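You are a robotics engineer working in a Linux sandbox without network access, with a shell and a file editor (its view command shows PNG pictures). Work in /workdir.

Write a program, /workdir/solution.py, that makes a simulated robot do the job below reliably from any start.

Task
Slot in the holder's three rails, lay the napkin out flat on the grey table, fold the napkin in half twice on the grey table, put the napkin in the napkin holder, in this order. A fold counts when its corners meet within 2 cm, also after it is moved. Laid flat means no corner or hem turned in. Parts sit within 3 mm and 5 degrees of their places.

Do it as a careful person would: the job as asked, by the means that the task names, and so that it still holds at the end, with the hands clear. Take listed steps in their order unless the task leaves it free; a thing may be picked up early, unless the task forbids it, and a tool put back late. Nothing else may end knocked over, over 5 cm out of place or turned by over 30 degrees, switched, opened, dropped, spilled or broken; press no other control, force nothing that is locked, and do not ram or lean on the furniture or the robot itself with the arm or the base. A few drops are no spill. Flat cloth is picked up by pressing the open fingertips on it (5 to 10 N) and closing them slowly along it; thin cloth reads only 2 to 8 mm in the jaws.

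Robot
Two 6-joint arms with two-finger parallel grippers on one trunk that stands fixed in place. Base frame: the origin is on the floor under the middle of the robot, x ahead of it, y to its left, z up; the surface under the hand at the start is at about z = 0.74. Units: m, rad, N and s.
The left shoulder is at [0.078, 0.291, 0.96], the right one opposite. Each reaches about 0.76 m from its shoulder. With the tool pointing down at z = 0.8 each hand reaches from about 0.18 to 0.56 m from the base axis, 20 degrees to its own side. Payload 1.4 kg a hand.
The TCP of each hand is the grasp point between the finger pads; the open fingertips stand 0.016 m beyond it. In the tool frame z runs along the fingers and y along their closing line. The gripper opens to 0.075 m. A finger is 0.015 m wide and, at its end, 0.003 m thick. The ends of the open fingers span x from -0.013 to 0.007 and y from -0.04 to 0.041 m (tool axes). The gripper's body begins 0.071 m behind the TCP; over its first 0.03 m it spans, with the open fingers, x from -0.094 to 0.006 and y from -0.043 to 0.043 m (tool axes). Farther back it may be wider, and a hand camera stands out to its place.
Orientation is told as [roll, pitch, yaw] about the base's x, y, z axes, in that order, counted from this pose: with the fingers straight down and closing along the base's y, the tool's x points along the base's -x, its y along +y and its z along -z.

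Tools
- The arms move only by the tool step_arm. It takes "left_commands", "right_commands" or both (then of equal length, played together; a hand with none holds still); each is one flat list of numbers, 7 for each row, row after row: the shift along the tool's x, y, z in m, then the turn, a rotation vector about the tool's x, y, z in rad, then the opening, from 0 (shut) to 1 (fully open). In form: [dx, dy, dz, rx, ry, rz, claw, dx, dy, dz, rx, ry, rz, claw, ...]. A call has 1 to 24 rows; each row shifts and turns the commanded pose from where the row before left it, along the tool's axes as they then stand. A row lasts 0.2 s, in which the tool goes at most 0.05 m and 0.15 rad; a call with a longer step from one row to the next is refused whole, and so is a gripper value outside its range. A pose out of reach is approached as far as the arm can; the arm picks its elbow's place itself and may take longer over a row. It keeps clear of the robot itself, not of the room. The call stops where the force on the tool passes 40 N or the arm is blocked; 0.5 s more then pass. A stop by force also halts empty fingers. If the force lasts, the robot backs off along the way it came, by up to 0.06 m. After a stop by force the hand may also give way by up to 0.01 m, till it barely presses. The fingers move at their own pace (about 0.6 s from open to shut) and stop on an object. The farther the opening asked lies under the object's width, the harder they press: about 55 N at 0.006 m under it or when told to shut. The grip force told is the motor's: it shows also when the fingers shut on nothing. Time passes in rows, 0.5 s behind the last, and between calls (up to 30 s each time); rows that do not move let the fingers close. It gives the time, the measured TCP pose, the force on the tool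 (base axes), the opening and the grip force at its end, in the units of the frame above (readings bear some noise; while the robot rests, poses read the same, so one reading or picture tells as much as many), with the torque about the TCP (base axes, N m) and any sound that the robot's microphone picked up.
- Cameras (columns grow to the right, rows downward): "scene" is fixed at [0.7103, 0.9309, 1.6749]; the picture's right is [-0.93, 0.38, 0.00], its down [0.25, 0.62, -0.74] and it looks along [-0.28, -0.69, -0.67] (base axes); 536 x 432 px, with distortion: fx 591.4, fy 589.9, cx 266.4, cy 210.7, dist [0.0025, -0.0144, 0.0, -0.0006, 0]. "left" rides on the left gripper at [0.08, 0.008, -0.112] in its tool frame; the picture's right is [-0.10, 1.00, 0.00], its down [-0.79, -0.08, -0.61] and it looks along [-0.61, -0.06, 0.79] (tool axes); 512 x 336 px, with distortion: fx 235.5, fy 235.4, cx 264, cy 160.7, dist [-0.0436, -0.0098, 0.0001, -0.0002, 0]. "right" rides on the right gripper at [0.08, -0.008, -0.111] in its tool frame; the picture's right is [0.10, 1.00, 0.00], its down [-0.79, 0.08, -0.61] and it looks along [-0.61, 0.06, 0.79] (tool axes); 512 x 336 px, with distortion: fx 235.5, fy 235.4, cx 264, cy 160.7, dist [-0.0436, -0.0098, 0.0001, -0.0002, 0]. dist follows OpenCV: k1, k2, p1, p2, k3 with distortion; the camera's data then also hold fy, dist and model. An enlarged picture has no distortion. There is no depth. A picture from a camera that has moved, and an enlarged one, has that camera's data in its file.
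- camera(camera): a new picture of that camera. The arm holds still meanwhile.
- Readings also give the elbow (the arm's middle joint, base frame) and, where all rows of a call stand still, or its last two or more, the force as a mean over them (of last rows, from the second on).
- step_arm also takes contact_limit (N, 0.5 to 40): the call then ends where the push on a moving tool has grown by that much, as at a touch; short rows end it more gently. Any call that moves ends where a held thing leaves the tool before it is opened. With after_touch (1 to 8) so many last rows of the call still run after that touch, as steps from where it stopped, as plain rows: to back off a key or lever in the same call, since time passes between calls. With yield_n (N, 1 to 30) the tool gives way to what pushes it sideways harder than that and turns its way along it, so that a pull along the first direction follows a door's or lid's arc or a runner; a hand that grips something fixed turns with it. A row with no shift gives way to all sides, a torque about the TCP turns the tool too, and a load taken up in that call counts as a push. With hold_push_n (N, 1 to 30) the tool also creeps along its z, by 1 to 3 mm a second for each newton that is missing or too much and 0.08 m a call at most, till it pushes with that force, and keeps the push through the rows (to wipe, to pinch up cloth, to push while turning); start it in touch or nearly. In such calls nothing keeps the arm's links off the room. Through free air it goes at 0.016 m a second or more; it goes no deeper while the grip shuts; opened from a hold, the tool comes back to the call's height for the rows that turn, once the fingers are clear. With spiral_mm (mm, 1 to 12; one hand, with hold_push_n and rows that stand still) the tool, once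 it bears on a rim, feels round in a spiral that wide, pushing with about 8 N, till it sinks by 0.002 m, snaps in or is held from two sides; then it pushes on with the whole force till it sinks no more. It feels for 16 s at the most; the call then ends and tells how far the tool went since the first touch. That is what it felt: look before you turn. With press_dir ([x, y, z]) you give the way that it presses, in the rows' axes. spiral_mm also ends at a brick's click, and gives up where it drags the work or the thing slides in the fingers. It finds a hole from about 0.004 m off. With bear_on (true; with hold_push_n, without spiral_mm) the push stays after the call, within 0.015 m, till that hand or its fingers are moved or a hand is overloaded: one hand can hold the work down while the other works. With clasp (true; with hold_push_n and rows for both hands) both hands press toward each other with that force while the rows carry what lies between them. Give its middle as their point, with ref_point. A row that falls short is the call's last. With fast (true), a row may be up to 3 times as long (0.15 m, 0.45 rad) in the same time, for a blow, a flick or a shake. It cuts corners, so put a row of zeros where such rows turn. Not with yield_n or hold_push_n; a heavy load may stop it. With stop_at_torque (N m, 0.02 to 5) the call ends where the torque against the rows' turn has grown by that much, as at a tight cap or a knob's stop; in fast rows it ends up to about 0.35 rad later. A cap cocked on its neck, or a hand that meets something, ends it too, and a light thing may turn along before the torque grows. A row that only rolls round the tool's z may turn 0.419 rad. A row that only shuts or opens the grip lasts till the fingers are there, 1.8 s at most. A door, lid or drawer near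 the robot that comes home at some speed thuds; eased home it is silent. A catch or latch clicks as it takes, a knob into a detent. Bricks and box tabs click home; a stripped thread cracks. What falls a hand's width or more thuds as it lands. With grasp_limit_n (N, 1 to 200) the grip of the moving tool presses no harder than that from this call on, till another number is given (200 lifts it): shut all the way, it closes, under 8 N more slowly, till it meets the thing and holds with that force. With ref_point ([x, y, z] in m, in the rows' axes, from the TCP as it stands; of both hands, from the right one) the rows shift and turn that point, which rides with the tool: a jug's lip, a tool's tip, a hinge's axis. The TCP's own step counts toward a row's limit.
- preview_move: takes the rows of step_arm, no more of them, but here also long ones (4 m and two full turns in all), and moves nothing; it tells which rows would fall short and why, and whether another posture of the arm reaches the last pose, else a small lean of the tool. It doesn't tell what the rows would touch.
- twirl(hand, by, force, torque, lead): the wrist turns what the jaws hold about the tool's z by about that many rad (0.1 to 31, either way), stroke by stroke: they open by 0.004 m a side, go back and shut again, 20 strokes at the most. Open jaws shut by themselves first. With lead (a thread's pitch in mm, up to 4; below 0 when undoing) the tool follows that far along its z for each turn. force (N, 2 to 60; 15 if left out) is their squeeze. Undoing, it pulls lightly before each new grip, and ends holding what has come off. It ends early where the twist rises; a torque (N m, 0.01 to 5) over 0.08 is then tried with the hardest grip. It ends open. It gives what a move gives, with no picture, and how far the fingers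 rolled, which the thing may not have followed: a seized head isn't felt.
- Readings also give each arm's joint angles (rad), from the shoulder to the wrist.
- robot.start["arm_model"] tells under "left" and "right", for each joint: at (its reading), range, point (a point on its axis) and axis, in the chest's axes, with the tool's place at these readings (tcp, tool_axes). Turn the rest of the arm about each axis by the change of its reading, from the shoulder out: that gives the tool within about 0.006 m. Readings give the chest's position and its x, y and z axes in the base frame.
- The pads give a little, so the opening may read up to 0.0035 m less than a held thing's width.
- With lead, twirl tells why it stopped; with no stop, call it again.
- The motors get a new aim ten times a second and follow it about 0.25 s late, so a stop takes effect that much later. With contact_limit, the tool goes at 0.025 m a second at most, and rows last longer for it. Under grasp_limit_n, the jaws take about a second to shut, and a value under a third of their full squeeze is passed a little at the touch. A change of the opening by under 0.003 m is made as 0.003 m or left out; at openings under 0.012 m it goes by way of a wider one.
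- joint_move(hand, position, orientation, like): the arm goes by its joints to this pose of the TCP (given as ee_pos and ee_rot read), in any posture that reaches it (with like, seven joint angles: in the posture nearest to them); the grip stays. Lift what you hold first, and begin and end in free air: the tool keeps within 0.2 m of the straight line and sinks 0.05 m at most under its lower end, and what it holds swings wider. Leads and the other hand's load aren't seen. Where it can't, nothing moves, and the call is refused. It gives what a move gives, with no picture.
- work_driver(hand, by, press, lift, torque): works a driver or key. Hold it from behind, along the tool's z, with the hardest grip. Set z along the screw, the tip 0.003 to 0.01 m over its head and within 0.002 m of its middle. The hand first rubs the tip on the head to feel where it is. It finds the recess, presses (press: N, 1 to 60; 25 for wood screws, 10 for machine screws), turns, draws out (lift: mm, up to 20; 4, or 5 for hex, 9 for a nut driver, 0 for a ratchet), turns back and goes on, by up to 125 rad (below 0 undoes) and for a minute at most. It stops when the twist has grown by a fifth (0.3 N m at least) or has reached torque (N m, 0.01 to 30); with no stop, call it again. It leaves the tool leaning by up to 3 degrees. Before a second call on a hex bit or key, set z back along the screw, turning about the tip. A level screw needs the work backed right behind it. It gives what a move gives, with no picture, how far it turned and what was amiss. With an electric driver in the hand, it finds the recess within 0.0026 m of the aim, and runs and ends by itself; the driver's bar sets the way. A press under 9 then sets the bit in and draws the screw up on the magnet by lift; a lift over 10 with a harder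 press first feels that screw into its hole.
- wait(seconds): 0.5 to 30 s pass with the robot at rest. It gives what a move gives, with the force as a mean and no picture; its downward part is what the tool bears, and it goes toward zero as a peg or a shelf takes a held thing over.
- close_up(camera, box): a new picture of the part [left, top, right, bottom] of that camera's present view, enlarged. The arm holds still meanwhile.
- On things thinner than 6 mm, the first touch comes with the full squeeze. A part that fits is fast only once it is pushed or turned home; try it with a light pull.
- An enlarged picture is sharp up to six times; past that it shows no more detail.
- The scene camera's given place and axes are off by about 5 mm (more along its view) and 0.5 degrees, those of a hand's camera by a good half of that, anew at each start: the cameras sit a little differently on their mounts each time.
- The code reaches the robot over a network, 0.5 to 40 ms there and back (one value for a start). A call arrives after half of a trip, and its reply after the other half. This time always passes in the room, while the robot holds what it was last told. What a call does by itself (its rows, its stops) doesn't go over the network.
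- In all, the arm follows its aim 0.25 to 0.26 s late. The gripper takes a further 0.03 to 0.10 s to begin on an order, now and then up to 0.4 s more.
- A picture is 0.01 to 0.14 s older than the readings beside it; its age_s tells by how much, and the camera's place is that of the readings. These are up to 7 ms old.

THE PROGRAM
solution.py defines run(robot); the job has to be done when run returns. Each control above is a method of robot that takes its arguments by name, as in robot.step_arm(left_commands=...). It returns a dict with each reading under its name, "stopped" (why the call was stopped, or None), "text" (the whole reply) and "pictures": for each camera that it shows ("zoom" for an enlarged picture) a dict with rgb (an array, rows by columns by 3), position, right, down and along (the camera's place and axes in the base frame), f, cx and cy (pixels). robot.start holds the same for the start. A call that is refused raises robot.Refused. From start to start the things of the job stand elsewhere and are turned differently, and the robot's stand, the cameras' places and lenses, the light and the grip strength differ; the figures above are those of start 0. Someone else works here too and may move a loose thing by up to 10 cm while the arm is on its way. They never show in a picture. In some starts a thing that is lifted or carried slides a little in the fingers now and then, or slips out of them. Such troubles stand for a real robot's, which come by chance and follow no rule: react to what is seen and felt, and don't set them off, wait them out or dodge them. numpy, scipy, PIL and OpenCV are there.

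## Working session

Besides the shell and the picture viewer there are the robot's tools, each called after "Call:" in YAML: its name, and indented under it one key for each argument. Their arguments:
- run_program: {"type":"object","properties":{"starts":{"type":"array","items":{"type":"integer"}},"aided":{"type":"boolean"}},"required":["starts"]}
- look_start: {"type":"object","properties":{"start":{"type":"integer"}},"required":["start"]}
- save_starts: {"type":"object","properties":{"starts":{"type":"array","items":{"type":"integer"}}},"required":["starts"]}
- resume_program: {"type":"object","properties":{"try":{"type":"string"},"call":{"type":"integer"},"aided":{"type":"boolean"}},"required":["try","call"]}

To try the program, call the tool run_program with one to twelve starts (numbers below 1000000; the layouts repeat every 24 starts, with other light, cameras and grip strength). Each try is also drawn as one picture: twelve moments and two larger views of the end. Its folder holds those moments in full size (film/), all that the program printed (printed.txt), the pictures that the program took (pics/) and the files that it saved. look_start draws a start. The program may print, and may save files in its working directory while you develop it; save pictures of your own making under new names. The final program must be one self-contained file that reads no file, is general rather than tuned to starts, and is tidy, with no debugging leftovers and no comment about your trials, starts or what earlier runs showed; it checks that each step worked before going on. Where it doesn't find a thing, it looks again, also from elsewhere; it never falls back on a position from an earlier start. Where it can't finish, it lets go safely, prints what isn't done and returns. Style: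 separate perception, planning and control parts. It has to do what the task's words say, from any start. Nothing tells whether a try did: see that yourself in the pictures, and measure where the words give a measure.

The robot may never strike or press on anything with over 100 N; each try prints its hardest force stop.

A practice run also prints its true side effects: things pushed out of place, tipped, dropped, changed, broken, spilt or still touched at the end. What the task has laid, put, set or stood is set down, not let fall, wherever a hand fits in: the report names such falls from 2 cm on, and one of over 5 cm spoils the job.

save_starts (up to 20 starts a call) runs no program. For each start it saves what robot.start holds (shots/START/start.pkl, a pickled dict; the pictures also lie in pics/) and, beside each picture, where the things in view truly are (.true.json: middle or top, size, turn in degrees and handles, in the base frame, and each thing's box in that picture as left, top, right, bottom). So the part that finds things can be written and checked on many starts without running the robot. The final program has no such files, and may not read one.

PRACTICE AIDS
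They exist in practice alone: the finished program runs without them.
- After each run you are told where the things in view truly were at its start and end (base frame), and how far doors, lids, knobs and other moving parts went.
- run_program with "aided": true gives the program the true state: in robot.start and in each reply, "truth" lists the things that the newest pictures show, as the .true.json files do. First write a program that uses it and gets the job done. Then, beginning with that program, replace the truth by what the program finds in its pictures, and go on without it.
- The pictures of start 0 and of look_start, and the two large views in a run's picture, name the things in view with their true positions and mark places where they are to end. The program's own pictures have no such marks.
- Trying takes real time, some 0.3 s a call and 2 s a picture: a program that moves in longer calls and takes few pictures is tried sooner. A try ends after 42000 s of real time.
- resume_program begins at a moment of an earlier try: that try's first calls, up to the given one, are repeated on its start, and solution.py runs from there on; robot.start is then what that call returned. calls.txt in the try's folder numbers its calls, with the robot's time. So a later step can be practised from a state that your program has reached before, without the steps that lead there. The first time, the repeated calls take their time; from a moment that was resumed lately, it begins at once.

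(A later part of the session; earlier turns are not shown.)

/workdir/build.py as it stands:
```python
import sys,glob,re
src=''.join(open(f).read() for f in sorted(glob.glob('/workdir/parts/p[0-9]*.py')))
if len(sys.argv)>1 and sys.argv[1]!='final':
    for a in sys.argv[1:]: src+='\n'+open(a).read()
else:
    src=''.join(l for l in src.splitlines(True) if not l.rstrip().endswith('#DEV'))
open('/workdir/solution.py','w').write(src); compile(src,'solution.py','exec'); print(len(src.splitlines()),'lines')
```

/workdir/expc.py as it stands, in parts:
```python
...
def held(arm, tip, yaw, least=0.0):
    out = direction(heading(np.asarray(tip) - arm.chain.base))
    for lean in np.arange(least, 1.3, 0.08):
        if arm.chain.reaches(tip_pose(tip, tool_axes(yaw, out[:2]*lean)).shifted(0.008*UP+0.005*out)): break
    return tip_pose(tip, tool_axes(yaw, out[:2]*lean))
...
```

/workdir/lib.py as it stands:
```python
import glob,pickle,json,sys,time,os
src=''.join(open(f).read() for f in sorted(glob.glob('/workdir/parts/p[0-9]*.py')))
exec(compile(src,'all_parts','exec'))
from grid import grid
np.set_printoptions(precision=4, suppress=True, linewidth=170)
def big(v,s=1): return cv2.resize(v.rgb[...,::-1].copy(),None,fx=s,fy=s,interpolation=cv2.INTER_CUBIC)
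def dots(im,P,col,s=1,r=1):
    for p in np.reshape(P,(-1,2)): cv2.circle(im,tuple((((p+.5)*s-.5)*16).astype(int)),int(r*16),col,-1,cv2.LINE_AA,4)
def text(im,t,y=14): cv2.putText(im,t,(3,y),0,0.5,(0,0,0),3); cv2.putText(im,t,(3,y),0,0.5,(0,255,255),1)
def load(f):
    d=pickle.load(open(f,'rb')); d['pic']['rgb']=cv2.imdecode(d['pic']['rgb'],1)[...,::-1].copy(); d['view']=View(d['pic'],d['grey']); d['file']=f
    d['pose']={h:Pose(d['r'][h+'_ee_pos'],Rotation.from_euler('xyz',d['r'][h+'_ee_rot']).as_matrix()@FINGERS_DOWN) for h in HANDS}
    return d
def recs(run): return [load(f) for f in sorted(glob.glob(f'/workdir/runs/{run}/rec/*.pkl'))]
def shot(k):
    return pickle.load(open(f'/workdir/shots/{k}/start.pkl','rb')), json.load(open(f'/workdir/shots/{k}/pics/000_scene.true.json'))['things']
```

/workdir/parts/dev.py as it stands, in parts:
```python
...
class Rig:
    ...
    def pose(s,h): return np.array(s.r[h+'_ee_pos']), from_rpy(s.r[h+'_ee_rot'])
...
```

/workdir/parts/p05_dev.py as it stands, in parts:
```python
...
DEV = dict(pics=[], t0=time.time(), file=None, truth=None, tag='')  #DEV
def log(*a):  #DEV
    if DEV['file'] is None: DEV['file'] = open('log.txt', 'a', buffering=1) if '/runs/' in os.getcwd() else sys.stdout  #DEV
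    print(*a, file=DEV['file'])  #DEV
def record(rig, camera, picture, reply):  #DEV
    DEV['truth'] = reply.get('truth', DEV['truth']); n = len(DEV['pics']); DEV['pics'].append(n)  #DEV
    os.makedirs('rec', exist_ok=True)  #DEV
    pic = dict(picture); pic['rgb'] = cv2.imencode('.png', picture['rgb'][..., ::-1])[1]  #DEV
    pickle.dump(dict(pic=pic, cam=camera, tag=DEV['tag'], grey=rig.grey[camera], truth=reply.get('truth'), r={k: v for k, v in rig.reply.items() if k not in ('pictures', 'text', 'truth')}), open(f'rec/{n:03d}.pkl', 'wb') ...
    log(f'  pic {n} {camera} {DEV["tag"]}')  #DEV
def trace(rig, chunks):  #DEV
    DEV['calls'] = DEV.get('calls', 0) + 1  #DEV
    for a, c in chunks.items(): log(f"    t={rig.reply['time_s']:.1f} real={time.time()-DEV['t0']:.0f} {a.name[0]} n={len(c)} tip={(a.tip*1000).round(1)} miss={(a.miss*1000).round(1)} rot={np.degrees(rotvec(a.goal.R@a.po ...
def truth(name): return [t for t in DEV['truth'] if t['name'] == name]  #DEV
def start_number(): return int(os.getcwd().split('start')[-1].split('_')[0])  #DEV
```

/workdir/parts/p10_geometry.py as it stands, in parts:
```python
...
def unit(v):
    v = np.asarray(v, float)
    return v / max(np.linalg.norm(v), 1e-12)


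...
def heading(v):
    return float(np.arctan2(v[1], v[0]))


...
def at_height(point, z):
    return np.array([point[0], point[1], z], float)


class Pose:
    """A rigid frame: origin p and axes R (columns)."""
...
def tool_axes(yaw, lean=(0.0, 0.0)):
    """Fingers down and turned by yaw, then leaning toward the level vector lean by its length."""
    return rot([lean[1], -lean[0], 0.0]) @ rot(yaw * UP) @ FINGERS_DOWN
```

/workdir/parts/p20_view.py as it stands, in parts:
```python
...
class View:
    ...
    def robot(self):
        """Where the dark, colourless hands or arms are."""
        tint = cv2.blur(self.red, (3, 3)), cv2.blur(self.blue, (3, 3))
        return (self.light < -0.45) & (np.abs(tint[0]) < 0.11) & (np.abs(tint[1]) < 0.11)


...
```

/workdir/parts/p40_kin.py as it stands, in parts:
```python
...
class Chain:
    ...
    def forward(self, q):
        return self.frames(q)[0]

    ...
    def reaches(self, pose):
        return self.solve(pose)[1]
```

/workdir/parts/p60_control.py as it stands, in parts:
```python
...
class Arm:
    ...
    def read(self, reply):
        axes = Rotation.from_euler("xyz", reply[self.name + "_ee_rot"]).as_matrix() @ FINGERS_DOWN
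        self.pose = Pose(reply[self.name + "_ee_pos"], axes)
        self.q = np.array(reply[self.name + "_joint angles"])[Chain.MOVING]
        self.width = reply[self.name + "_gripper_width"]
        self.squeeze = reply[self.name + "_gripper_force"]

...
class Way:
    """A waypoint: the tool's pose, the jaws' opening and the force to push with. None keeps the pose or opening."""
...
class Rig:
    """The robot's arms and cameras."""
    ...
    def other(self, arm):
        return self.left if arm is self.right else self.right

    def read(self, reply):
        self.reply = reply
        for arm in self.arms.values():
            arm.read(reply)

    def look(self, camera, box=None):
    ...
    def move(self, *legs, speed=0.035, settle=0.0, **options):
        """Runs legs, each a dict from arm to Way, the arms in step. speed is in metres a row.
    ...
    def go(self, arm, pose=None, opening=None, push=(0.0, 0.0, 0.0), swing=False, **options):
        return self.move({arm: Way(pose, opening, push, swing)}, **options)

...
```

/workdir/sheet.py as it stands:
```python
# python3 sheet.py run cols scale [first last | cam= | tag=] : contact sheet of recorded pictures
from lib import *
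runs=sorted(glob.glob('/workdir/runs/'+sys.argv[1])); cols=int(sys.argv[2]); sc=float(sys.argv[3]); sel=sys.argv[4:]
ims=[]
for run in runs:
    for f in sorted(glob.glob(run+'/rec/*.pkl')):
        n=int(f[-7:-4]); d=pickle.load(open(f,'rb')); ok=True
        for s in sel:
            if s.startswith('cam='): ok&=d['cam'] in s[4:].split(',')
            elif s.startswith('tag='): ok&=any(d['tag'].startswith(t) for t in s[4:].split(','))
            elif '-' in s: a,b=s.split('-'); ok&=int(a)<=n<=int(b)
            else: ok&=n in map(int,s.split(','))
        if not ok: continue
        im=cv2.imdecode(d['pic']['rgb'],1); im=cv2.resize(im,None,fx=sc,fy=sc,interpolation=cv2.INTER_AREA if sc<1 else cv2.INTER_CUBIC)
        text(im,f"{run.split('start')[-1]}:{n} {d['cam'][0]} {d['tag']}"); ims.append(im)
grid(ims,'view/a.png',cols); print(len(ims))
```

```bash
cd /workdir && grep -v "  pic" runs/009_start3/log.txt | cut -c1-230; python3 sheet.py '009_start[32]' 7 0.42 cam=scene
```

```text
    t=3.6 real=4 l n=15 tip=[297.5 200.3 952.3] miss=[ 2.5 -0.3 -2.3] rot=[ 0.4  0.1 -0.1] lag=[  7. -12.   7.   7.   5. -11.] F=[4.7, -1.1, 2.4] w=0.0749 gf=0.0 
    t=3.6 real=4 r n=15 tip=[ 298.4 -402.7  952.3] miss=[ 1.6  2.7 -2.3] rot=[0.8 0.5 0.9] lag=[ -2. -14.  11. -12.   2. -22.] F=[4.1, -0.2, 2.2] w=0.0749 gf=0.0 
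start NAPKIN [[0.468, -0.017, 0.741], [0.518, -0.084, 0.741], [0.451, -0.183, 0.741], [0.314, 0.034, 0.741]] 0.36 0.789
left yaw -0.6420581083518466 -0.6420581083518453 [ 0.  0. -1.]
right yaw 1.762444823481574 1.7624448234815753 [ 0.  0. -1.]
    t=6.5 real=9 l n=11 tip=[331.2  20.5 820.1] miss=[ 2.8 -1.4 -0.1] rot=[ 0.5 -0.3 -0.2] lag=[  7.  31. -37.  -1.  11.  11.] F=[-4.1, 5.1, -0.9] w=0.0349 gf=0.0 
    t=6.5 real=9 r n=11 tip=[ 444.3 -163.1  823.2] miss=[ 1.9  4.6 -3.2] rot=[0.1 0.3 1.5] lag=[ 13.  36. -32. -10.   9. -29.] F=[-6.4, -3.6, -0.3] w=0.0362 gf=0.0 
    t=7.8 real=11 l n=4 tip=[332.4  18.1 760.4] miss=[ 1.6  1.  -0.4] rot=[ 0.4 -0.5 -0.3] lag=[  5.  20.  14. -14.  11.   7.] F=[1.1, -0.3, 1.8] w=0.0349 gf=0.1 
    t=7.8 real=11 r n=4 tip=[ 445.3 -162.3  763.7] miss=[ 0.8  3.8 -3.7] rot=[0.1 0.2 1. ] lag=[ 11.  35.   3. -13.   9. -22.] F=[0.9, 0.5, 2.1] w=0.0362 gf=0.1 
    t=8.5 real=13 r n=1 tip=[ 442.4 -161.7  754.8] miss=[3.8 3.3 5.2] rot=[ 0.3 -0.6  0.3] lag=[ 11.  21. -24.  -6. -10. -19.] F=[-6.0, -2.7, 1.1] w=0.0362 gf=0.1 
    t=9.2 real=16 l n=1 tip=[332.9  19.6 758.8] miss=[ 1.  -0.5  1.2] rot=[-0.2 -0.2 -0.2] lag=[  5.  17. -12.   8.  12. -11.] F=[-4.9, 4.9, 1.9] w=0.0349 gf=0.0 
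    t=9.2 real=16 r n=1 tip=[ 446.  -160.3  758.7] miss=[0.2 1.8 1.3] rot=[ 0.  -0.2 -0. ] lag=[ 13. -23. -22.  10. -10. -12.] F=[-0.1, 0.5, -3.3] w=0.0362 gf=0.0 
    t=9.9 real=18 r n=1 tip=[ 448.1 -158.8  761.7] miss=[-1.9  0.4 -1.7] rot=[-0.   0.1  0.1] lag=[ 11. -25. -10.   1. -10.   8.] F=[-0.4, -1.4, -3.0] w=0.0362 gf=0.0 
    t=11.3 real=24 l n=4 tip=[332.6  20.  741.4] miss=[ 1.4 -1.  -9.4] rot=[-0.2 -0.2  0.1] lag=[  5.  40.  16. -43.  10.  -8.] F=[-0.4, 0.9, 7.7] w=0.0346 gf=0.1 
    t=11.3 real=24 r n=4 tip=[ 446.6 -158.3  741.8] miss=[-0.4 -0.1 -9.8] rot=[-0.1 -0.2  0.5] lag=[  6.  36.  30. -48.  -8.   1.] F=[1.3, 0.7, 8.2] w=0.0358 gf=0.0 
    t=12.6 real=29 l n=3 tip=[332.3  19.9 740.9] miss=[-0.1  0.6  0.6] rot=[0.1 0.  0.3] lag=[  6.  55.  31. -45.  17.  -5.] F=[3.7, -3.3, 12.4] w=0.0346 gf=0.0 
    t=12.6 real=29 r n=3 tip=[ 445.9 -158.8  740.5] miss=[0.7 0.8 1.5] rot=[-0.  -0.1  0.2] lag=[  8.  54.  34. -20. -41.   8.] F=[2.8, 1.3, 10.9] w=0.0362 gf=0.0 
    t=15.8 real=46 l n=8 tip=[331.1  19.  740.4] miss=[1.  1.5 1.1] rot=[0.2 0.1 0.5] lag=[  1.  55.  29. -43.  17.  -5.] F=[0.5, -1.6, 11.8] w=0.0 gf=39.9 
    t=15.8 real=46 r n=8 tip=[ 444.5 -160.1  740.1] miss=[2.1 2.1 1.9] rot=[ 0.2 -0.5  0.5] lag=[  8.  56.  31. -24. -41.   2.] F=[1.4, 0.2, 11.0] w=0.0016 gf=48.3 
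shut NAPKIN [[0.468, -0.017, 0.741], [0.518, -0.084, 0.741], [0.451, -0.188, 0.741], [0.322, 0.046, 0.741]] 0.35 0.789
    t=16.7 real=53 l n=5 tip=[330.6  18.9 742.5] miss=[ 1.5  1.6 49. ] rot=[0.1 0.1 0.6] lag=[   1. -118.  -64.  156.   11.   -3.] F=[2.0, -2.1, 2.1] w=0.0 gf=40.1 
    t=16.7 real=53 r n=5 tip=[ 439.8 -158.2  744. ] miss=[ 6.8  0.2 48. ] rot=[-0.3 -1.6  0.4] lag=[   6. -119.  -60.  129.    6.    2.] F=[-1.5, -0.9, -2.0] w=0.0016 gf=48.1 
lift NAPKIN [[0.468, -0.017, 0.741], [0.518, -0.084, 0.741], [0.446, -0.186, 0.741], [0.323, 0.046, 0.741]] 0.36 0.789
    t=20.2 real=70 l n=14 tip=[465.2  84.4 995.4] miss=[ 4.8 -4.4 64.6] rot=[-1.8 -1.7 -0.4] lag=[  -9.   76. -433.  288.   -4.  -15.] F=[1.7, -0.6, -2.3] w=0.0 gf=39.4 
    t=20.2 real=70 r n=14 tip=[ 466.7 -145.5 1006.6] miss=[ 3.3  5.5 53.4] rot=[ 0.  -3.2 -0.1] lag=[  14.   10. -270.  177.   42.   21.] F=[0.8, 0.3, -2.3] w=0.0016 gf=48.0 
up NAPKIN [[0.469, -0.019, 0.741], [0.556, -0.103, 0.741], [0.454, -0.163, 0.991], [0.373, -0.194, 0.741]] 0.25 1.014
    t=21.5 real=76 l n=3 tip=[469.2  96.  997.6] miss=[ 0.8 -1.  62.4] rot=[-1.5 -1.1  0. ] lag=[ -11.   50. -356.  251.   -2.   -8.] F=[7.0, -4.8, 3.6] w=0.0 gf=39.4 
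    t=21.5 real=76 r n=3 tip=[ 470.9 -158.8 1007.1] miss=[-0.9  3.8 52.9] rot=[-0.4 -2.8  0.6] lag=[  14.   -5. -217.  155.   40.  -11.] F=[6.0, 2.1, 3.2] w=0.0016 gf=47.6 
taut0.125 NAPKIN [[0.469, -0.019, 0.741], [0.557, -0.107, 0.741], [0.458, -0.176, 0.992], [0.372, -0.195, 0.741]] 0.25 1.015
    t=22.6 real=81 l n=3 tip=[468.8 105.7 997.5] miss=[ 1.2 -0.7 62.5] rot=[-1.3 -1.2 -0.1] lag=[ -11.   43. -342.  245.   -1.  -15.] F=[6.3, -4.0, 3.3] w=0.0 gf=39.6 
    t=22.6 real=81 r n=3 tip=[ 471.1 -167.5 1004.6] miss=[-1.1  2.5 55.4] rot=[-0.4 -2.7  0. ] lag=[  11.   64. -303.  213.   24.   -4.] F=[-7.3, -2.0, -4.7] w=0.0016 gf=48.2 
taut0.135 NAPKIN [[0.469, -0.023, 0.741], [0.561, -0.12, 0.741], [0.458, -0.185, 0.993], [0.38, -0.209, 0.741]] 0.26 1.014
    t=23.5 real=85 l n=1 tip=[468.4 115.3 998.1] miss=[ 1.6 -0.3 61.9] rot=[-1.4 -1.1 -0.1] lag=[ -14.   39. -331.  240.   -4.  -15.] F=[7.0, -4.3, 4.0] w=0.0 gf=38.8 
    t=23.5 real=85 r n=1 tip=[ 470.4 -180.2 1003.7] miss=[-0.4  5.2 56.3] rot=[-0.4 -3.1  0.5] lag=[  16.   13. -264.  177.   28.   -6.] F=[7.3, 3.5, 3.6] w=0.0016 gf=47.6 
taut0.145 NAPKIN [[0.47, -0.024, 0.741], [0.56, -0.119, 0.741], [0.457, -0.197, 0.991], [0.38, -0.209, 0.741]] 0.27 1.011
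    t=25.1 real=93 l n=5 tip=[525.3 105.5 976. ] miss=[ 4.7 -5.5 74. ] rot=[-2.5 -2.8 -0.1] lag=[  -6.   53. -313.  217.   -5.   -1.] F=[-5.9, 1.8, -2.2] w=0.0 gf=38.7 
    t=25.1 real=93 r n=5 tip=[ 526.3 -164.8  983.5] miss=[ 3.7  4.8 66.5] rot=[ 0.4 -4.7  0.2] lag=[  10.   31. -246.  155.   34.  -11.] F=[-5.6, -2.0, -2.8] w=0.0016 gf=48.2 
    t=28.6 real=110 l n=14 tip=[361.5 108.1 750. ] miss=[ 8.4 -8.  60. ] rot=[-1.7 -1.9  0.1] lag=[   7. -143.  -59.  136.  -19.   13.] F=[5.5, -2.7, -1.9] w=0.0 gf=39.2 
    t=28.6 real=110 r n=14 tip=[ 356.9 -162.7  760.3] miss=[13.1  2.7 49.7] rot=[-0.2 -2.8  0.2] lag=[   9. -127.  -57.  118.   13.    9.] F=[6.2, 1.9, -2.2] w=0.0016 gf=48.1 
laying NAPKIN [[0.47, -0.027, 0.741], [0.565, -0.107, 0.741], [0.347, -0.187, 0.761], [0.394, -0.217, 0.741]] 0.29 0.804
    t=31.0 real=123 l n=9 tip=[336.2 104.6 737.8] miss=[-86.2  -2.5   7.2] rot=[-3.7 18.6  1.3] lag=[  43.  -89.   58.  204. -281.   98.] F=[9.7, 5.5, 27.7] w=0.0 gf=38.8 
    t=31.0 real=123 r n=9 tip=[ 289.  -154.7  737.4] miss=[-39.   -7.4   7.6] rot=[ 0.3  8.  -1. ] lag=[  9. -67.  45. 105. -99.  34.] F=[6.0, -0.7, 29.7] w=0.0016 gf=48.4 
laid NAPKIN [[0.471, -0.028, 0.741], [0.558, -0.09, 0.755], [0.285, -0.185, 0.74], [0.359, -0.208, 0.741]] 0.31 0.799
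    t=33.5 real=133 l n=6 tip=[348.2 117.7 743.4] miss=[-98.2 -15.6   1.6] rot=[-7.1 22.3  1. ] lag=[  50.  -82.   51.  214. -364.  108.] F=[9.6, 7.4, 27.6] w=0.0374 gf=0.1 
    t=33.5 real=133 r n=6 tip=[ 300.1 -165.7  739.1] miss=[-50.1   3.6   5.9] rot=[ 3.4 11.1 -0.8] lag=[  15.  -67.   45.  119. -174.   45.] F=[6.8, -4.9, 29.5] w=0.0384 gf=0.0 
open NAPKIN [[0.471, -0.028, 0.741], [0.557, -0.088, 0.752], [0.291, -0.188, 0.741], [0.359, -0.208, 0.741]] 0.32 0.799
    t=36.7 real=138 l n=13 tip=[296.5 201.8 892.9] miss=[ 3.5 -1.8 57.1] rot=[-0.9 -0.8  0.3] lag=[ -11.  -68. -200.  220.  -21.  -13.] F=[0.1, -1.4, -3.5] w=0.0397 gf=0.0 
    t=36.7 real=138 r n=13 tip=[ 295.1 -396.9  905.6] miss=[ 4.9 -3.1 44.4] rot=[-1.5 -1.8  0.9] lag=[   0.  -72. -149.  151.    4.  -20.] F=[0.7, -0.1, -3.3] w=0.0397 gf=0.1 
end NAPKIN [[0.471, -0.028, 0.741], [0.557, -0.088, 0.752], [0.291, -0.188, 0.741], [0.359, -0.208, 0.741]] 0.32 0.799
20
```

View /workdir/view/a.png

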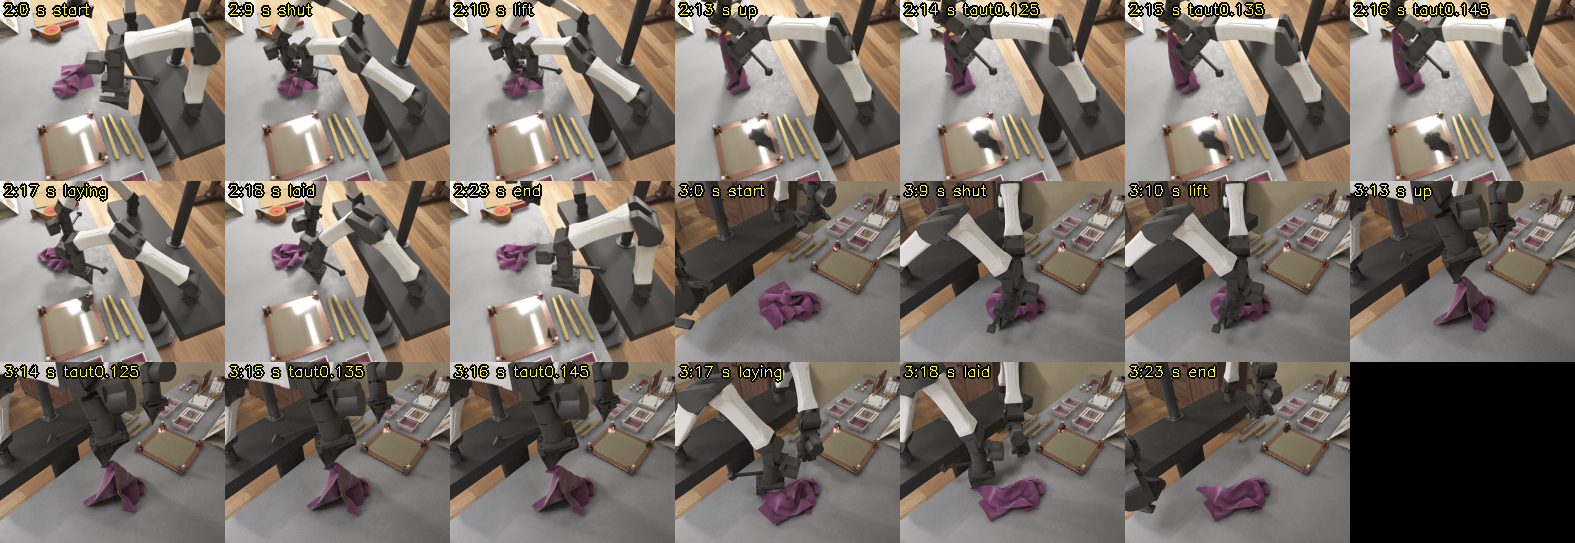

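```bash
cd /workdir && sed -n 1,30p runs/009_start3/calls.txt | cut -c1-200; for k in 2 4 18 19 22; do echo == $k; grep -v "  pic" runs/009_start$k/log.txt | grep -B2 -E "^(shut|lift)" | cut -c1-210; done;  python3 sheet.py '009_start*' 6 0.5 cam=left tag=pinch-hover,pinch-shut,lift
```

```text
1 3.6 s step_arm
2 3.6 s camera
3 3.7 s camera
4 3.7 s camera
5 6.5 s step_arm
6 7.8 s step_arm
7 8.5 s step_arm
8 9.2 s step_arm
9 9.9 s step_arm
10 9.9 s camera
11 9.9 s camera
12 11.3 s step_arm
13 12.6 s step_arm
14 12.6 s camera
15 12.6 s camera
16 15.8 s step_arm
17 15.8 s camera
18 15.9 s camera
19 15.9 s camera
20 16.7 s step_arm
21 16.7 s camera
22 16.7 s camera
23 16.7 s camera
24 20.2 s step_arm
25 20.2 s camera
26 21.5 s step_arm
27 21.5 s camera
28 22.6 s step_arm
29 22.6 s camera
30 23.5 s step_arm
== 2
    t=21.0 real=67 l n=8 tip=[374.5 -93.9 743.9] miss=[2.1 1.7 1.2] rot=[-0.2  0.1 -0.1] lag=[ -0.  62.  41. -27.  13.   2.] F=[-1.7, 1.8, 9.3] w=0.0 gf=46.0 
    t=21.0 real=67 r n=8 tip=[ 476.9 -264.8  738.5] miss=[6.9 2.2 0.7] rot=[ 0.9 -1.3  0.3] lag=[  2.  57.  34. -35. -36.   3.] F=[0.1, 0.4, 12.7] w=0.0019 gf=59.9 
shut NAPKIN [[0.494, -0.1, 0.741], [0.537, -0.134, 0.756], [0.483, -0.289, 0.754], [0.364, -0.064, 0.741]] 0.32 0.798
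    t=22.4 real=75 l n=6 tip=[373.4 -91.5 748.3] miss=[ 3.1 -0.6 46.9] rot=[-0.8 -0.1 -0.1] lag=[  -0.  -68. -120.  143.    3.    2.] F=[-6.1, 8.2, 0.9] w=0.0 gf=46.6 
    t=22.4 real=75 r n=6 tip=[ 475.8 -263.1  741.9] miss=[ 8.   0.5 47.4] rot=[ 0.4 -1.7  0.3] lag=[   2. -120.  -60.  121.   11.    3.] F=[3.6, -0.5, -0.8] w=0.0019 gf=60.3 
lift NAPKIN [[0.494, -0.1, 0.741], [0.537, -0.133, 0.755], [0.482, -0.287, 0.754], [0.364, -0.063, 0.741]] 0.32 0.798
== 4
    t=16.3 real=45 l n=8 tip=[ 341.1 -148.9  745.8] miss=[5.3 2.7 1.9] rot=[ 0.2 -0.8  0.8] lag=[ -2.  65.  40. -11.   7.  -5.] F=[1.1, -1.9, 8.9] w=0.0 gf=35.2 
    t=16.3 real=45 r n=8 tip=[ 433.3 -304.2  741.4] miss=[5.6 1.4 1. ] rot=[ 0.8 -0.9  0.2] lag=[  1.  54.  30. -19. -38.   1.] F=[2.6, 1.0, 10.5] w=0.0019 gf=50.9 
shut NAPKIN [[0.457, -0.169, 0.741], [0.47, -0.22, 0.79], [0.436, -0.33, 0.753], [0.338, -0.12, 0.74]] 0.3 0.809
    t=17.8 real=54 l n=6 tip=[ 338.4 -141.   765.7] miss=[ 7.9 -5.1 32.1] rot=[-1.5 -1.7  0.8] lag=[   2.  -40. -104.   84.    3.   -2.] F=[-0.8, 1.4, -2.8] w=0.0 gf=34.8 
    t=17.8 real=54 r n=6 tip=[ 440.6 -301.5  782.9] miss=[-1.7 -1.4  9.6] rot=[0.1 0.4 0.2] lag=[  1. -47. -24.  50.   8.   1.] F=[0.1, -0.2, -2.5] w=0.0019 gf=50.9 
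lift NAPKIN [[0.457, -0.169, 0.741], [0.477, -0.22, 0.787], [0.442, -0.326, 0.791], [0.32, -0.124, 0.741]] 0.3 0.799
== 18
    t=20.4 real=60 l n=8 tip=[395.9 -60.2 742.2] miss=[2.2 0.3 2. ] rot=[ 0.1 -0.4 -0.4] lag=[ -5.  63.  34. -27.  13.  -0.] F=[-4.2, 2.3, 10.1] w=0.0 gf=41.8 
    t=20.4 real=60 r n=8 tip=[ 435.9 -278.   739. ] miss=[8.6 0.1 0.9] rot=[ 0.2 -1.6  0.2] lag=[  3.  54.  29. -47. -44.   2.] F=[0.3, 0.5, 13.5] w=0.0019 gf=54.5 
shut NAPKIN [[0.508, -0.11, 0.741], [0.546, -0.178, 0.748], [0.435, -0.304, 0.754], [0.398, -0.031, 0.741]] 0.33 0.792
    t=22.2 real=72 l n=6 tip=[398.4 -60.2 793. ] miss=[-0.3  0.3  1.2] rot=[ 0.1 -0.1 -0.4] lag=[ -3. -31. -12.  12.  10.   2.] F=[-0.6, 0.0, -3.0] w=0.0 gf=41.7 
    t=22.2 real=72 r n=6 tip=[ 443.6 -273.7  789.1] miss=[ 0.9 -4.2  0.8] rot=[-0.9 -0.3  0.2] lag=[  3. -30.  -8.   6.   8.   2.] F=[0.8, -0.8, -4.0] w=0.0019 gf=54.2 
lift NAPKIN [[0.508, -0.11, 0.741], [0.547, -0.178, 0.746], [0.44, -0.299, 0.801], [0.392, -0.032, 0.741]] 0.32 0.81
== 19
    t=15.6 real=50 l n=8 tip=[377.4 -59.2 744.8] miss=[1.6 0.1 1.9] rot=[-0.1 -0.4  0. ] lag=[ -2.  42.  20. -16.   4.  -0.] F=[-0.2, -0.1, 6.6] w=0.0 gf=46.2 
    t=15.6 real=50 r n=8 tip=[ 446.2 -244.5  740. ] miss=[-0.  -0.4  0.2] rot=[-0.2 -0.1  0. ] lag=[  0.  35.  19.  -7. -33.  -1.] F=[-1.0, 0.0, 6.3] w=0.0017 gf=60.0 
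shut NAPKIN [[0.485, -0.12, 0.741], [0.543, -0.17, 0.749], [0.45, -0.263, 0.74], [0.375, -0.033, 0.74]] 0.32 0.799
    t=17.4 real=62 l n=5 tip=[380.  -59.5 792.4] miss=[-1.   0.4  4.2] rot=[-0.2 -0.4  0. ] lag=[  2. -47.   9.   2.   2.   2.] F=[-1.1, 1.3, -2.5] w=0.0 gf=45.8 
    t=17.4 real=62 r n=5 tip=[ 445.7 -244.5  790.3] miss=[ 0.6 -0.4 -0.1] rot=[-0.4 -0.4  0.1] lag=[  2. -30.  -7.   4.   7.  -0.] F=[0.6, 0.3, -2.7] w=0.0017 gf=60.0 
lift NAPKIN [[0.485, -0.12, 0.741], [0.544, -0.168, 0.75], [0.449, -0.262, 0.789], [0.356, -0.036, 0.745]] 0.32 0.804
== 22
    t=20.4 real=76 l n=8 tip=[ 388.9 -102.2  744.5] miss=[-3.6 -1.8 -0.2] rot=[-0.7  1.1 -0.3] lag=[  6.  67.  41.  -4. -11.   9.] F=[-0.6, -0.1, 2.7] w=0.0055 gf=2.8 stopped in row 5 (left hand): the held thin
    t=20.4 real=76 r n=8 tip=[ 487.8 -260.7  744.4] miss=[ 1.7  2.5 -4. ] rot=[ 1.1 -0.2 -0.4] lag=[ -9.  69.  33. -22. -42.  -8.] F=[-1.4, -0.2, 3.4] w=0.0071 gf=15.5 stopped in row 5 (left hand): the held thi
shut NAPKIN [[0.507, -0.142, 0.741], [0.481, -0.206, 0.781], [0.503, -0.284, 0.741], [0.374, -0.089, 0.745]] 0.28 0.798
    t=22.1 real=87 l n=5 tip=[ 388.1 -102.4  791.9] miss=[1.1 0.2 2.6] rot=[-0.5 -0.2  0. ] lag=[ -2. -40.   2.   1.  -2.  -2.] F=[-0.1, 0.2, -3.0] w=0.0013 gf=56.0 
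    t=22.1 real=87 r n=5 tip=[ 485.7 -261.7  790.1] miss=[1.7 1.5 4.2] rot=[ 0.2 -0.3 -0. ] lag=[  0. -35. -21.  19.  -3.  -0.] F=[0.3, 0.6, -2.8] w=0.0019 gf=30.8 
lift NAPKIN [[0.507, -0.142, 0.74], [0.488, -0.209, 0.783], [0.493, -0.29, 0.785], [0.369, -0.092, 0.792]] 0.28 0.797
18
```

View /workdir/view/a.png

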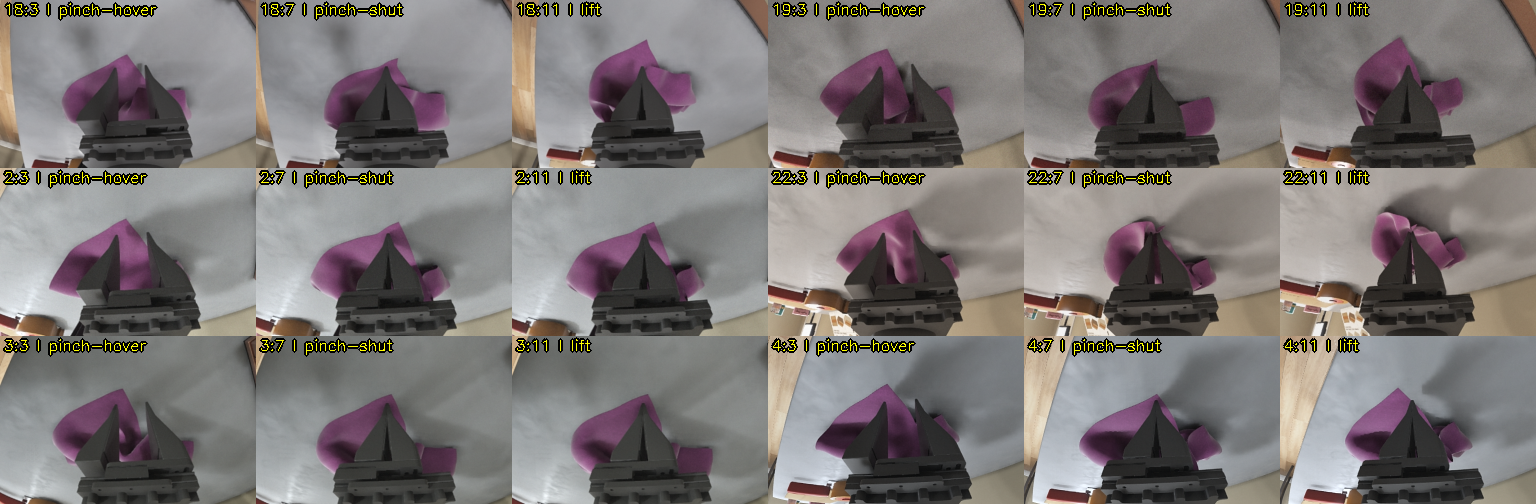

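```bash
cd /workdir && grep -v "  pic" runs/009_start22/log.txt | tail -32 | cut -c1-260; python3 sheet.py '009_start22' 4 0.72 tag=up,taut0.145,laying,laid,open,end
```

```text
    t=20.4 real=76 l n=8 tip=[ 388.9 -102.2  744.5] miss=[-3.6 -1.8 -0.2] rot=[-0.7  1.1 -0.3] lag=[  6.  67.  41.  -4. -11.   9.] F=[-0.6, -0.1, 2.7] w=0.0055 gf=2.8 stopped in row 5 (left hand): the held thing left the tool; the commanded pose is now the mea
    t=20.4 real=76 r n=8 tip=[ 487.8 -260.7  744.4] miss=[ 1.7  2.5 -4. ] rot=[ 1.1 -0.2 -0.4] lag=[ -9.  69.  33. -22. -42.  -8.] F=[-1.4, -0.2, 3.4] w=0.0071 gf=15.5 stopped in row 5 (left hand): the held thing left the tool; the commanded pose is now the me
shut NAPKIN [[0.507, -0.142, 0.741], [0.481, -0.206, 0.781], [0.503, -0.284, 0.741], [0.374, -0.089, 0.745]] 0.28 0.798
    t=22.1 real=87 l n=5 tip=[ 388.1 -102.4  791.9] miss=[1.1 0.2 2.6] rot=[-0.5 -0.2  0. ] lag=[ -2. -40.   2.   1.  -2.  -2.] F=[-0.1, 0.2, -3.0] w=0.0013 gf=56.0 
    t=22.1 real=87 r n=5 tip=[ 485.7 -261.7  790.1] miss=[1.7 1.5 4.2] rot=[ 0.2 -0.3 -0. ] lag=[  0. -35. -21.  19.  -3.  -0.] F=[0.3, 0.6, -2.8] w=0.0019 gf=30.8 
lift NAPKIN [[0.507, -0.142, 0.74], [0.488, -0.209, 0.783], [0.493, -0.29, 0.785], [0.369, -0.092, 0.792]] 0.28 0.797
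    t=25.9 real=110 l n=14 tip=[ 470.9  -12.1 1060.4] miss=[-0.9 -2.8 -0.4] rot=[-0.2  0.2 -0.6] lag=[ -3. -19. -22.  14.   3. -13.] F=[3.0, -2.9, 0.6] w=0.0013 gf=56.0 
    t=25.9 real=110 r n=14 tip=[ 471.5 -237.4 1057.5] miss=[-1.5  2.4  2.5] rot=[-0.1  0.2 -0.2] lag=[ 14. -23. -28.  27.  18.  21.] F=[1.1, -0.5, -1.6] w=0.0019 gf=30.9 
up NAPKIN [[0.47, 0.011, 0.753], [0.477, -0.281, 0.788], [0.452, -0.257, 1.044], [0.454, -0.001, 1.06]] 0.19 1.067
    t=27.2 real=115 l n=3 tip=[ 469.2    2.6 1057.3] miss=[ 0.8 -2.6  2.7] rot=[-0.5 -0.5 -0.3] lag=[ -3. -28.  12. -21.   9. -13.] F=[6.0, -5.8, 4.9] w=0.0013 gf=55.8 
    t=27.2 real=115 r n=3 tip=[ 470.8 -253.9 1055.9] miss=[-0.8  3.9  4.1] rot=[-0.1 -0.3 -0. ] lag=[  7. -28.   2.  -4.  19.   0.] F=[6.2, 2.0, 4.2] w=0.0019 gf=31.1 
taut0.125 NAPKIN [[0.47, 0.015, 0.749], [0.505, -0.284, 0.785], [0.45, -0.271, 1.043], [0.449, 0.014, 1.058]] 0.17 1.065
    t=28.0 real=120 l n=1 tip=[ 468.1   10.6 1056.8] miss=[ 1.9 -0.6  3.2] rot=[-0.4 -0.5 -0.3] lag=[ -8. -28.  10. -19.   8. -16.] F=[7.0, -5.3, 5.1] w=0.0013 gf=56.4 
    t=28.0 real=120 r n=1 tip=[ 470.1 -262.8 1055.2] miss=[-0.1  2.8  4.8] rot=[-0.2 -0.5  0.2] lag=[  2. -29.   1.  -5.  18.  -7.] F=[6.7, 2.8, 4.8] w=0.0019 gf=30.9 
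taut0.135 NAPKIN [[0.468, 0.015, 0.751], [0.495, -0.292, 0.784], [0.45, -0.28, 1.042], [0.448, 0.022, 1.058]] 0.15 1.065
    t=28.9 real=123 l n=1 tip=[ 469.4   16.  1058.6] miss=[0.6 4.  1.4] rot=[0.2 0.2 0.1] lag=[-15. -27.  11.  -4.   9. -17.] F=[6.4, -6.5, 4.1] w=0.0013 gf=56.1 
    t=28.9 real=123 r n=1 tip=[ 468.8 -270.9 1055.5] miss=[1.2 0.9 4.5] rot=[-0.5 -0.4 -0.3] lag=[ -1. -22.  -9.  -2.  24.  -4.] F=[7.4, 3.4, 4.6] w=0.0019 gf=31.1 
taut0.145 NAPKIN [[0.478, 0.014, 0.752], [0.492, -0.298, 0.784], [0.447, -0.285, 1.041], [0.45, 0.027, 1.06]] 0.14 1.065
    t=30.6 real=132 l n=5 tip=[ 531.2    4.5 1049.6] miss=[-1.2  0.5  0.4] rot=[-0.4  0.  -0.4] lag=[ -8.   2.  18. -31.   3. -13.] F=[-5.8, 3.4, -3.1] w=0.0013 gf=56.1 
    t=30.6 real=132 r n=5 tip=[ 529.7 -256.8 1044.4] miss=[0.3 1.8 5.6] rot=[-0.3 -0.7  0. ] lag=[ 11.  17. -29.  -7.  20.  13.] F=[-7.7, -2.5, -5.6] w=0.0019 gf=30.7 
    t=34.1 real=149 l n=14 tip=[370.1   5.4 810.3] miss=[-0.1 -0.4 -0.3] rot=[-0.2  0.   0.2] lag=[  6.  16.  20. -20. -15.  14.] F=[0.6, -1.1, 2.3] w=0.0013 gf=56.0 
    t=34.1 real=149 r n=14 tip=[ 368.7 -254.3  807. ] miss=[ 1.2 -0.7  3. ] rot=[-0.3 -0.1  0.3] lag=[  5. -31.  10.  -3.  -7.   5.] F=[4.8, 1.3, -1.2] w=0.0019 gf=30.9 
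laying NAPKIN [[0.524, 0.008, 0.741], [0.586, -0.257, 0.749], [0.346, -0.274, 0.802], [0.353, 0.018, 0.813]] 0.68 0.813
    t=36.5 real=162 l n=9 tip=[248.2   9.8 746.2] miss=[ 1.8 -2.7 -1.2] rot=[-0.4 -0.3  0.1] lag=[  6. -21.  10. -22. -12.  14.] F=[4.1, -3.2, -1.3] w=0.0013 gf=55.6 
    t=36.5 real=162 r n=9 tip=[ 253.1 -255.9  747.7] miss=[-3.1 -1.2 -2.6] rot=[-0.4  0.9  0. ] lag=[  5. -10.  15. -11. -12.  11.] F=[3.9, -0.5, 4.6] w=0.0019 gf=31.2 
laid NAPKIN [[0.471, 0.059, 0.741], [0.55, -0.261, 0.741], [0.231, -0.275, 0.744], [0.227, 0.019, 0.75]] 0.86 0.76
    t=54.4 real=237 l n=6 tip=[246.9   7.  745.6] miss=[ 3.1  0.1 -0.6] rot=[ 0.3 -0.3 -0. ] lag=[  3. -19.   6. -10.  -5.   7.] F=[2.2, -2.2, -0.8] w=0.0401 gf=0.0 
    t=54.4 real=237 r n=6 tip=[ 253.2 -256.8  747.9] miss=[-3.2 -0.2 -2.9] rot=[-0.2  1.   0.1] lag=[  7. -10.  15. -13. -15.  11.] F=[0.4, -0.4, 0.4] w=0.0405 gf=0.1 
open NAPKIN [[0.472, 0.059, 0.741], [0.55, -0.261, 0.741], [0.222, -0.273, 0.745], [0.233, 0.022, 0.753]] 0.87 0.759
    t=57.5 real=245 l n=12 tip=[294.5 199.2 952.3] miss=[ 5.5  0.8 -2.3] rot=[ 0.4 -0.2  0.2] lag=[-11.  -9.   5.   2.  -5. -15.] F=[3.6, -2.7, 1.2] w=0.0403 gf=0.1 
    t=57.5 real=245 r n=12 tip=[ 299.4 -400.8  943. ] miss=[0.6 0.8 7. ] rot=[-0.5 -0.7 -0.1] lag=[ -0.   3. -26.  23.  -7.  -3.] F=[-3.5, 1.5, -1.6] w=0.0405 gf=0.1 
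end NAPKIN [[0.472, 0.059, 0.741], [0.55, -0.261, 0.741], [0.222, -0.273, 0.745], [0.218, 0.041, 0.742]] 0.9 0.759
11
```

View /workdir/view/a.png

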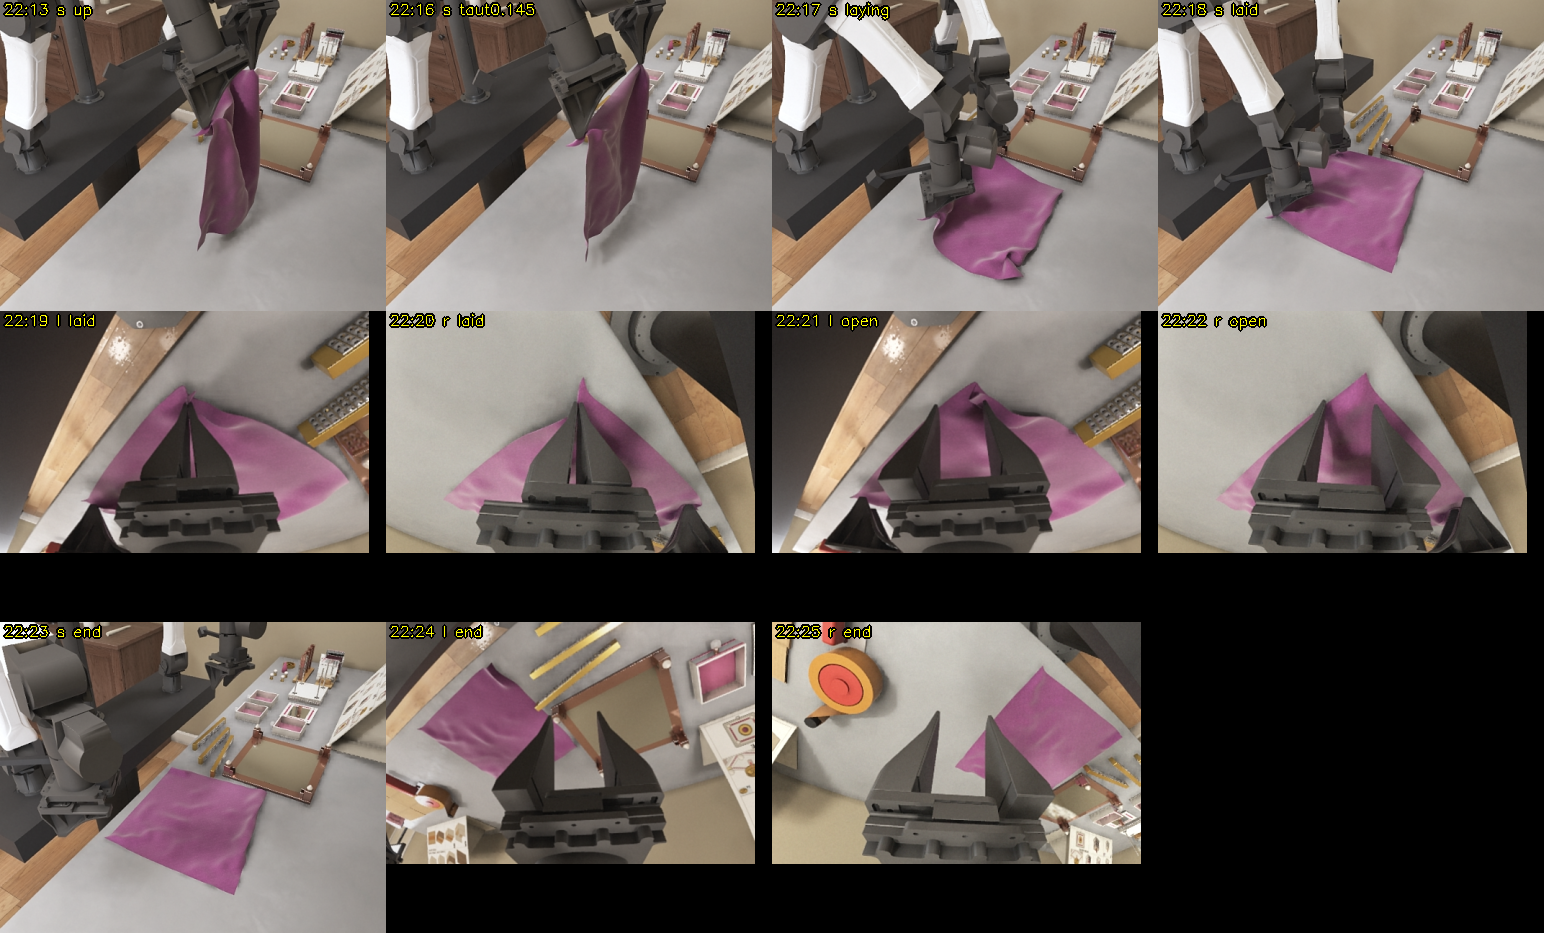

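```bash
cd /workdir
python3 - <<'E'
import re
p='/workdir/parts/p05_dev.py'; s=open(p).read()
s=s.replace("""    DEV['calls'] = DEV.get('calls', 0) + 1  #DEV
""","""    DEV['calls'] = DEV.get('calls', 0) + 1  #DEV
    for l in rig.reply['text'].splitlines():  #DEV
        if not l.startswith(('left_', 'right_', 'time_s', 'chest', 'left joints allow', 'right joints allow', 'truth')): log('    TEXT', l[:300])  #DEV
""").replace("""r={k: v for k""","""lead={h: a.lead for h, a in rig.arms.items()}, lag={h: a.aim_q - a.q for h, a in rig.arms.items()}, r={k: v for k""")
open(p,'w').write(s)
E
cat > exp.py <<'E'
def run(robot):
    rig=Rig(robot); L,R=rig.left,rig.right; k=start_number(); rng=np.random.default_rng(k)
    DEV['truth']=robot.start['truth']; pickle.dump(robot.start,open('start.pkl','wb'))
    H=np.array([t for t in truth('napkin holder') if 'top' in t][0]['top'])
    for a in (R,L):
        o=rig.other(a); rig.go(o,held(o,[0.28,o.side*.48,.93],0),swing=True)
        n=0
        while n<30:
            yaw=heading(H-a.chain.base)+rng.uniform(-1.7,1.7); z=rng.uniform(.83,.97); lean=rng.uniform(-.25,.25,2)
            ax=tool_axes(yaw,lean); P=Pose(H,ax); cam=ax@[.08,0,-.112]; d=ax@unit([-.35,rng.uniform(-.3,.3),.9])
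            p=H-cam-d*((z+cam[2]-H[2])/-d[2]); P=Pose(p,ax)
            if not a.chain.reaches(P) or p[0]<.27 or p[1]>H[1]+.12 or p[0]>H[0]+.03: continue
            rig.move({a:Way(at:=Pose(at_height(a.goal.p,max(a.goal.p[2],.88)),a.goal.R))},{a:Way(P,swing=True)},speed=.04); DEV['tag']='far'; rig.look(a.name); n+=1
            if n%3==0:
                for sg in (1,-1):
                    q=a.goal_q+sg*rng.choice([-1,1],6)*np.array([.02,.02,.02,.04,.04,.05]); P=a.chain.forward(q)
                    if a.chain.reaches(P): rig.go(a,P,swing=True,speed=.01); DEV['tag']='near'; rig.look(a.name)
        rig.go(a,held(a,at_height(a.tip,.93),heading(-a.pose.R[:,0])),swing=True)
E
python3 build.py expc.py exp.py; python3 an5.py | tail -9
```

```text
645 lines
rms mm [2.3376 1.9885 2.3565] deg [0.3239 0.5162 0.5987]
[[ -5.7   4.2 -13.   -4.  -15.2  -6.1   0.2  -1.3  -1.2   2.2  -9.    0.8]
 [ -2.8  10.3  -9.    6.2  17.9  23.6   3.1   0.8  -4.1  -3.8 -13.1  -1.3]
 [  2.7  28.3 -25.6  22.1   7.8  13.3  -1.8   0.4   0.6  -2.9  -4.2  -0.7]
 [-13.8  18.4 -28.8  18.1  -9.1  32.6   2.4  -0.8  -1.1   0.2  -4.   -0.9]]
backlash
[ -4.7963  -1.6067  -4.4379 -10.6693  -2.3359 -17.5959]
grav
[ -0.     -34.6458  64.8279 -98.7741 -94.671   59.0422]
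```

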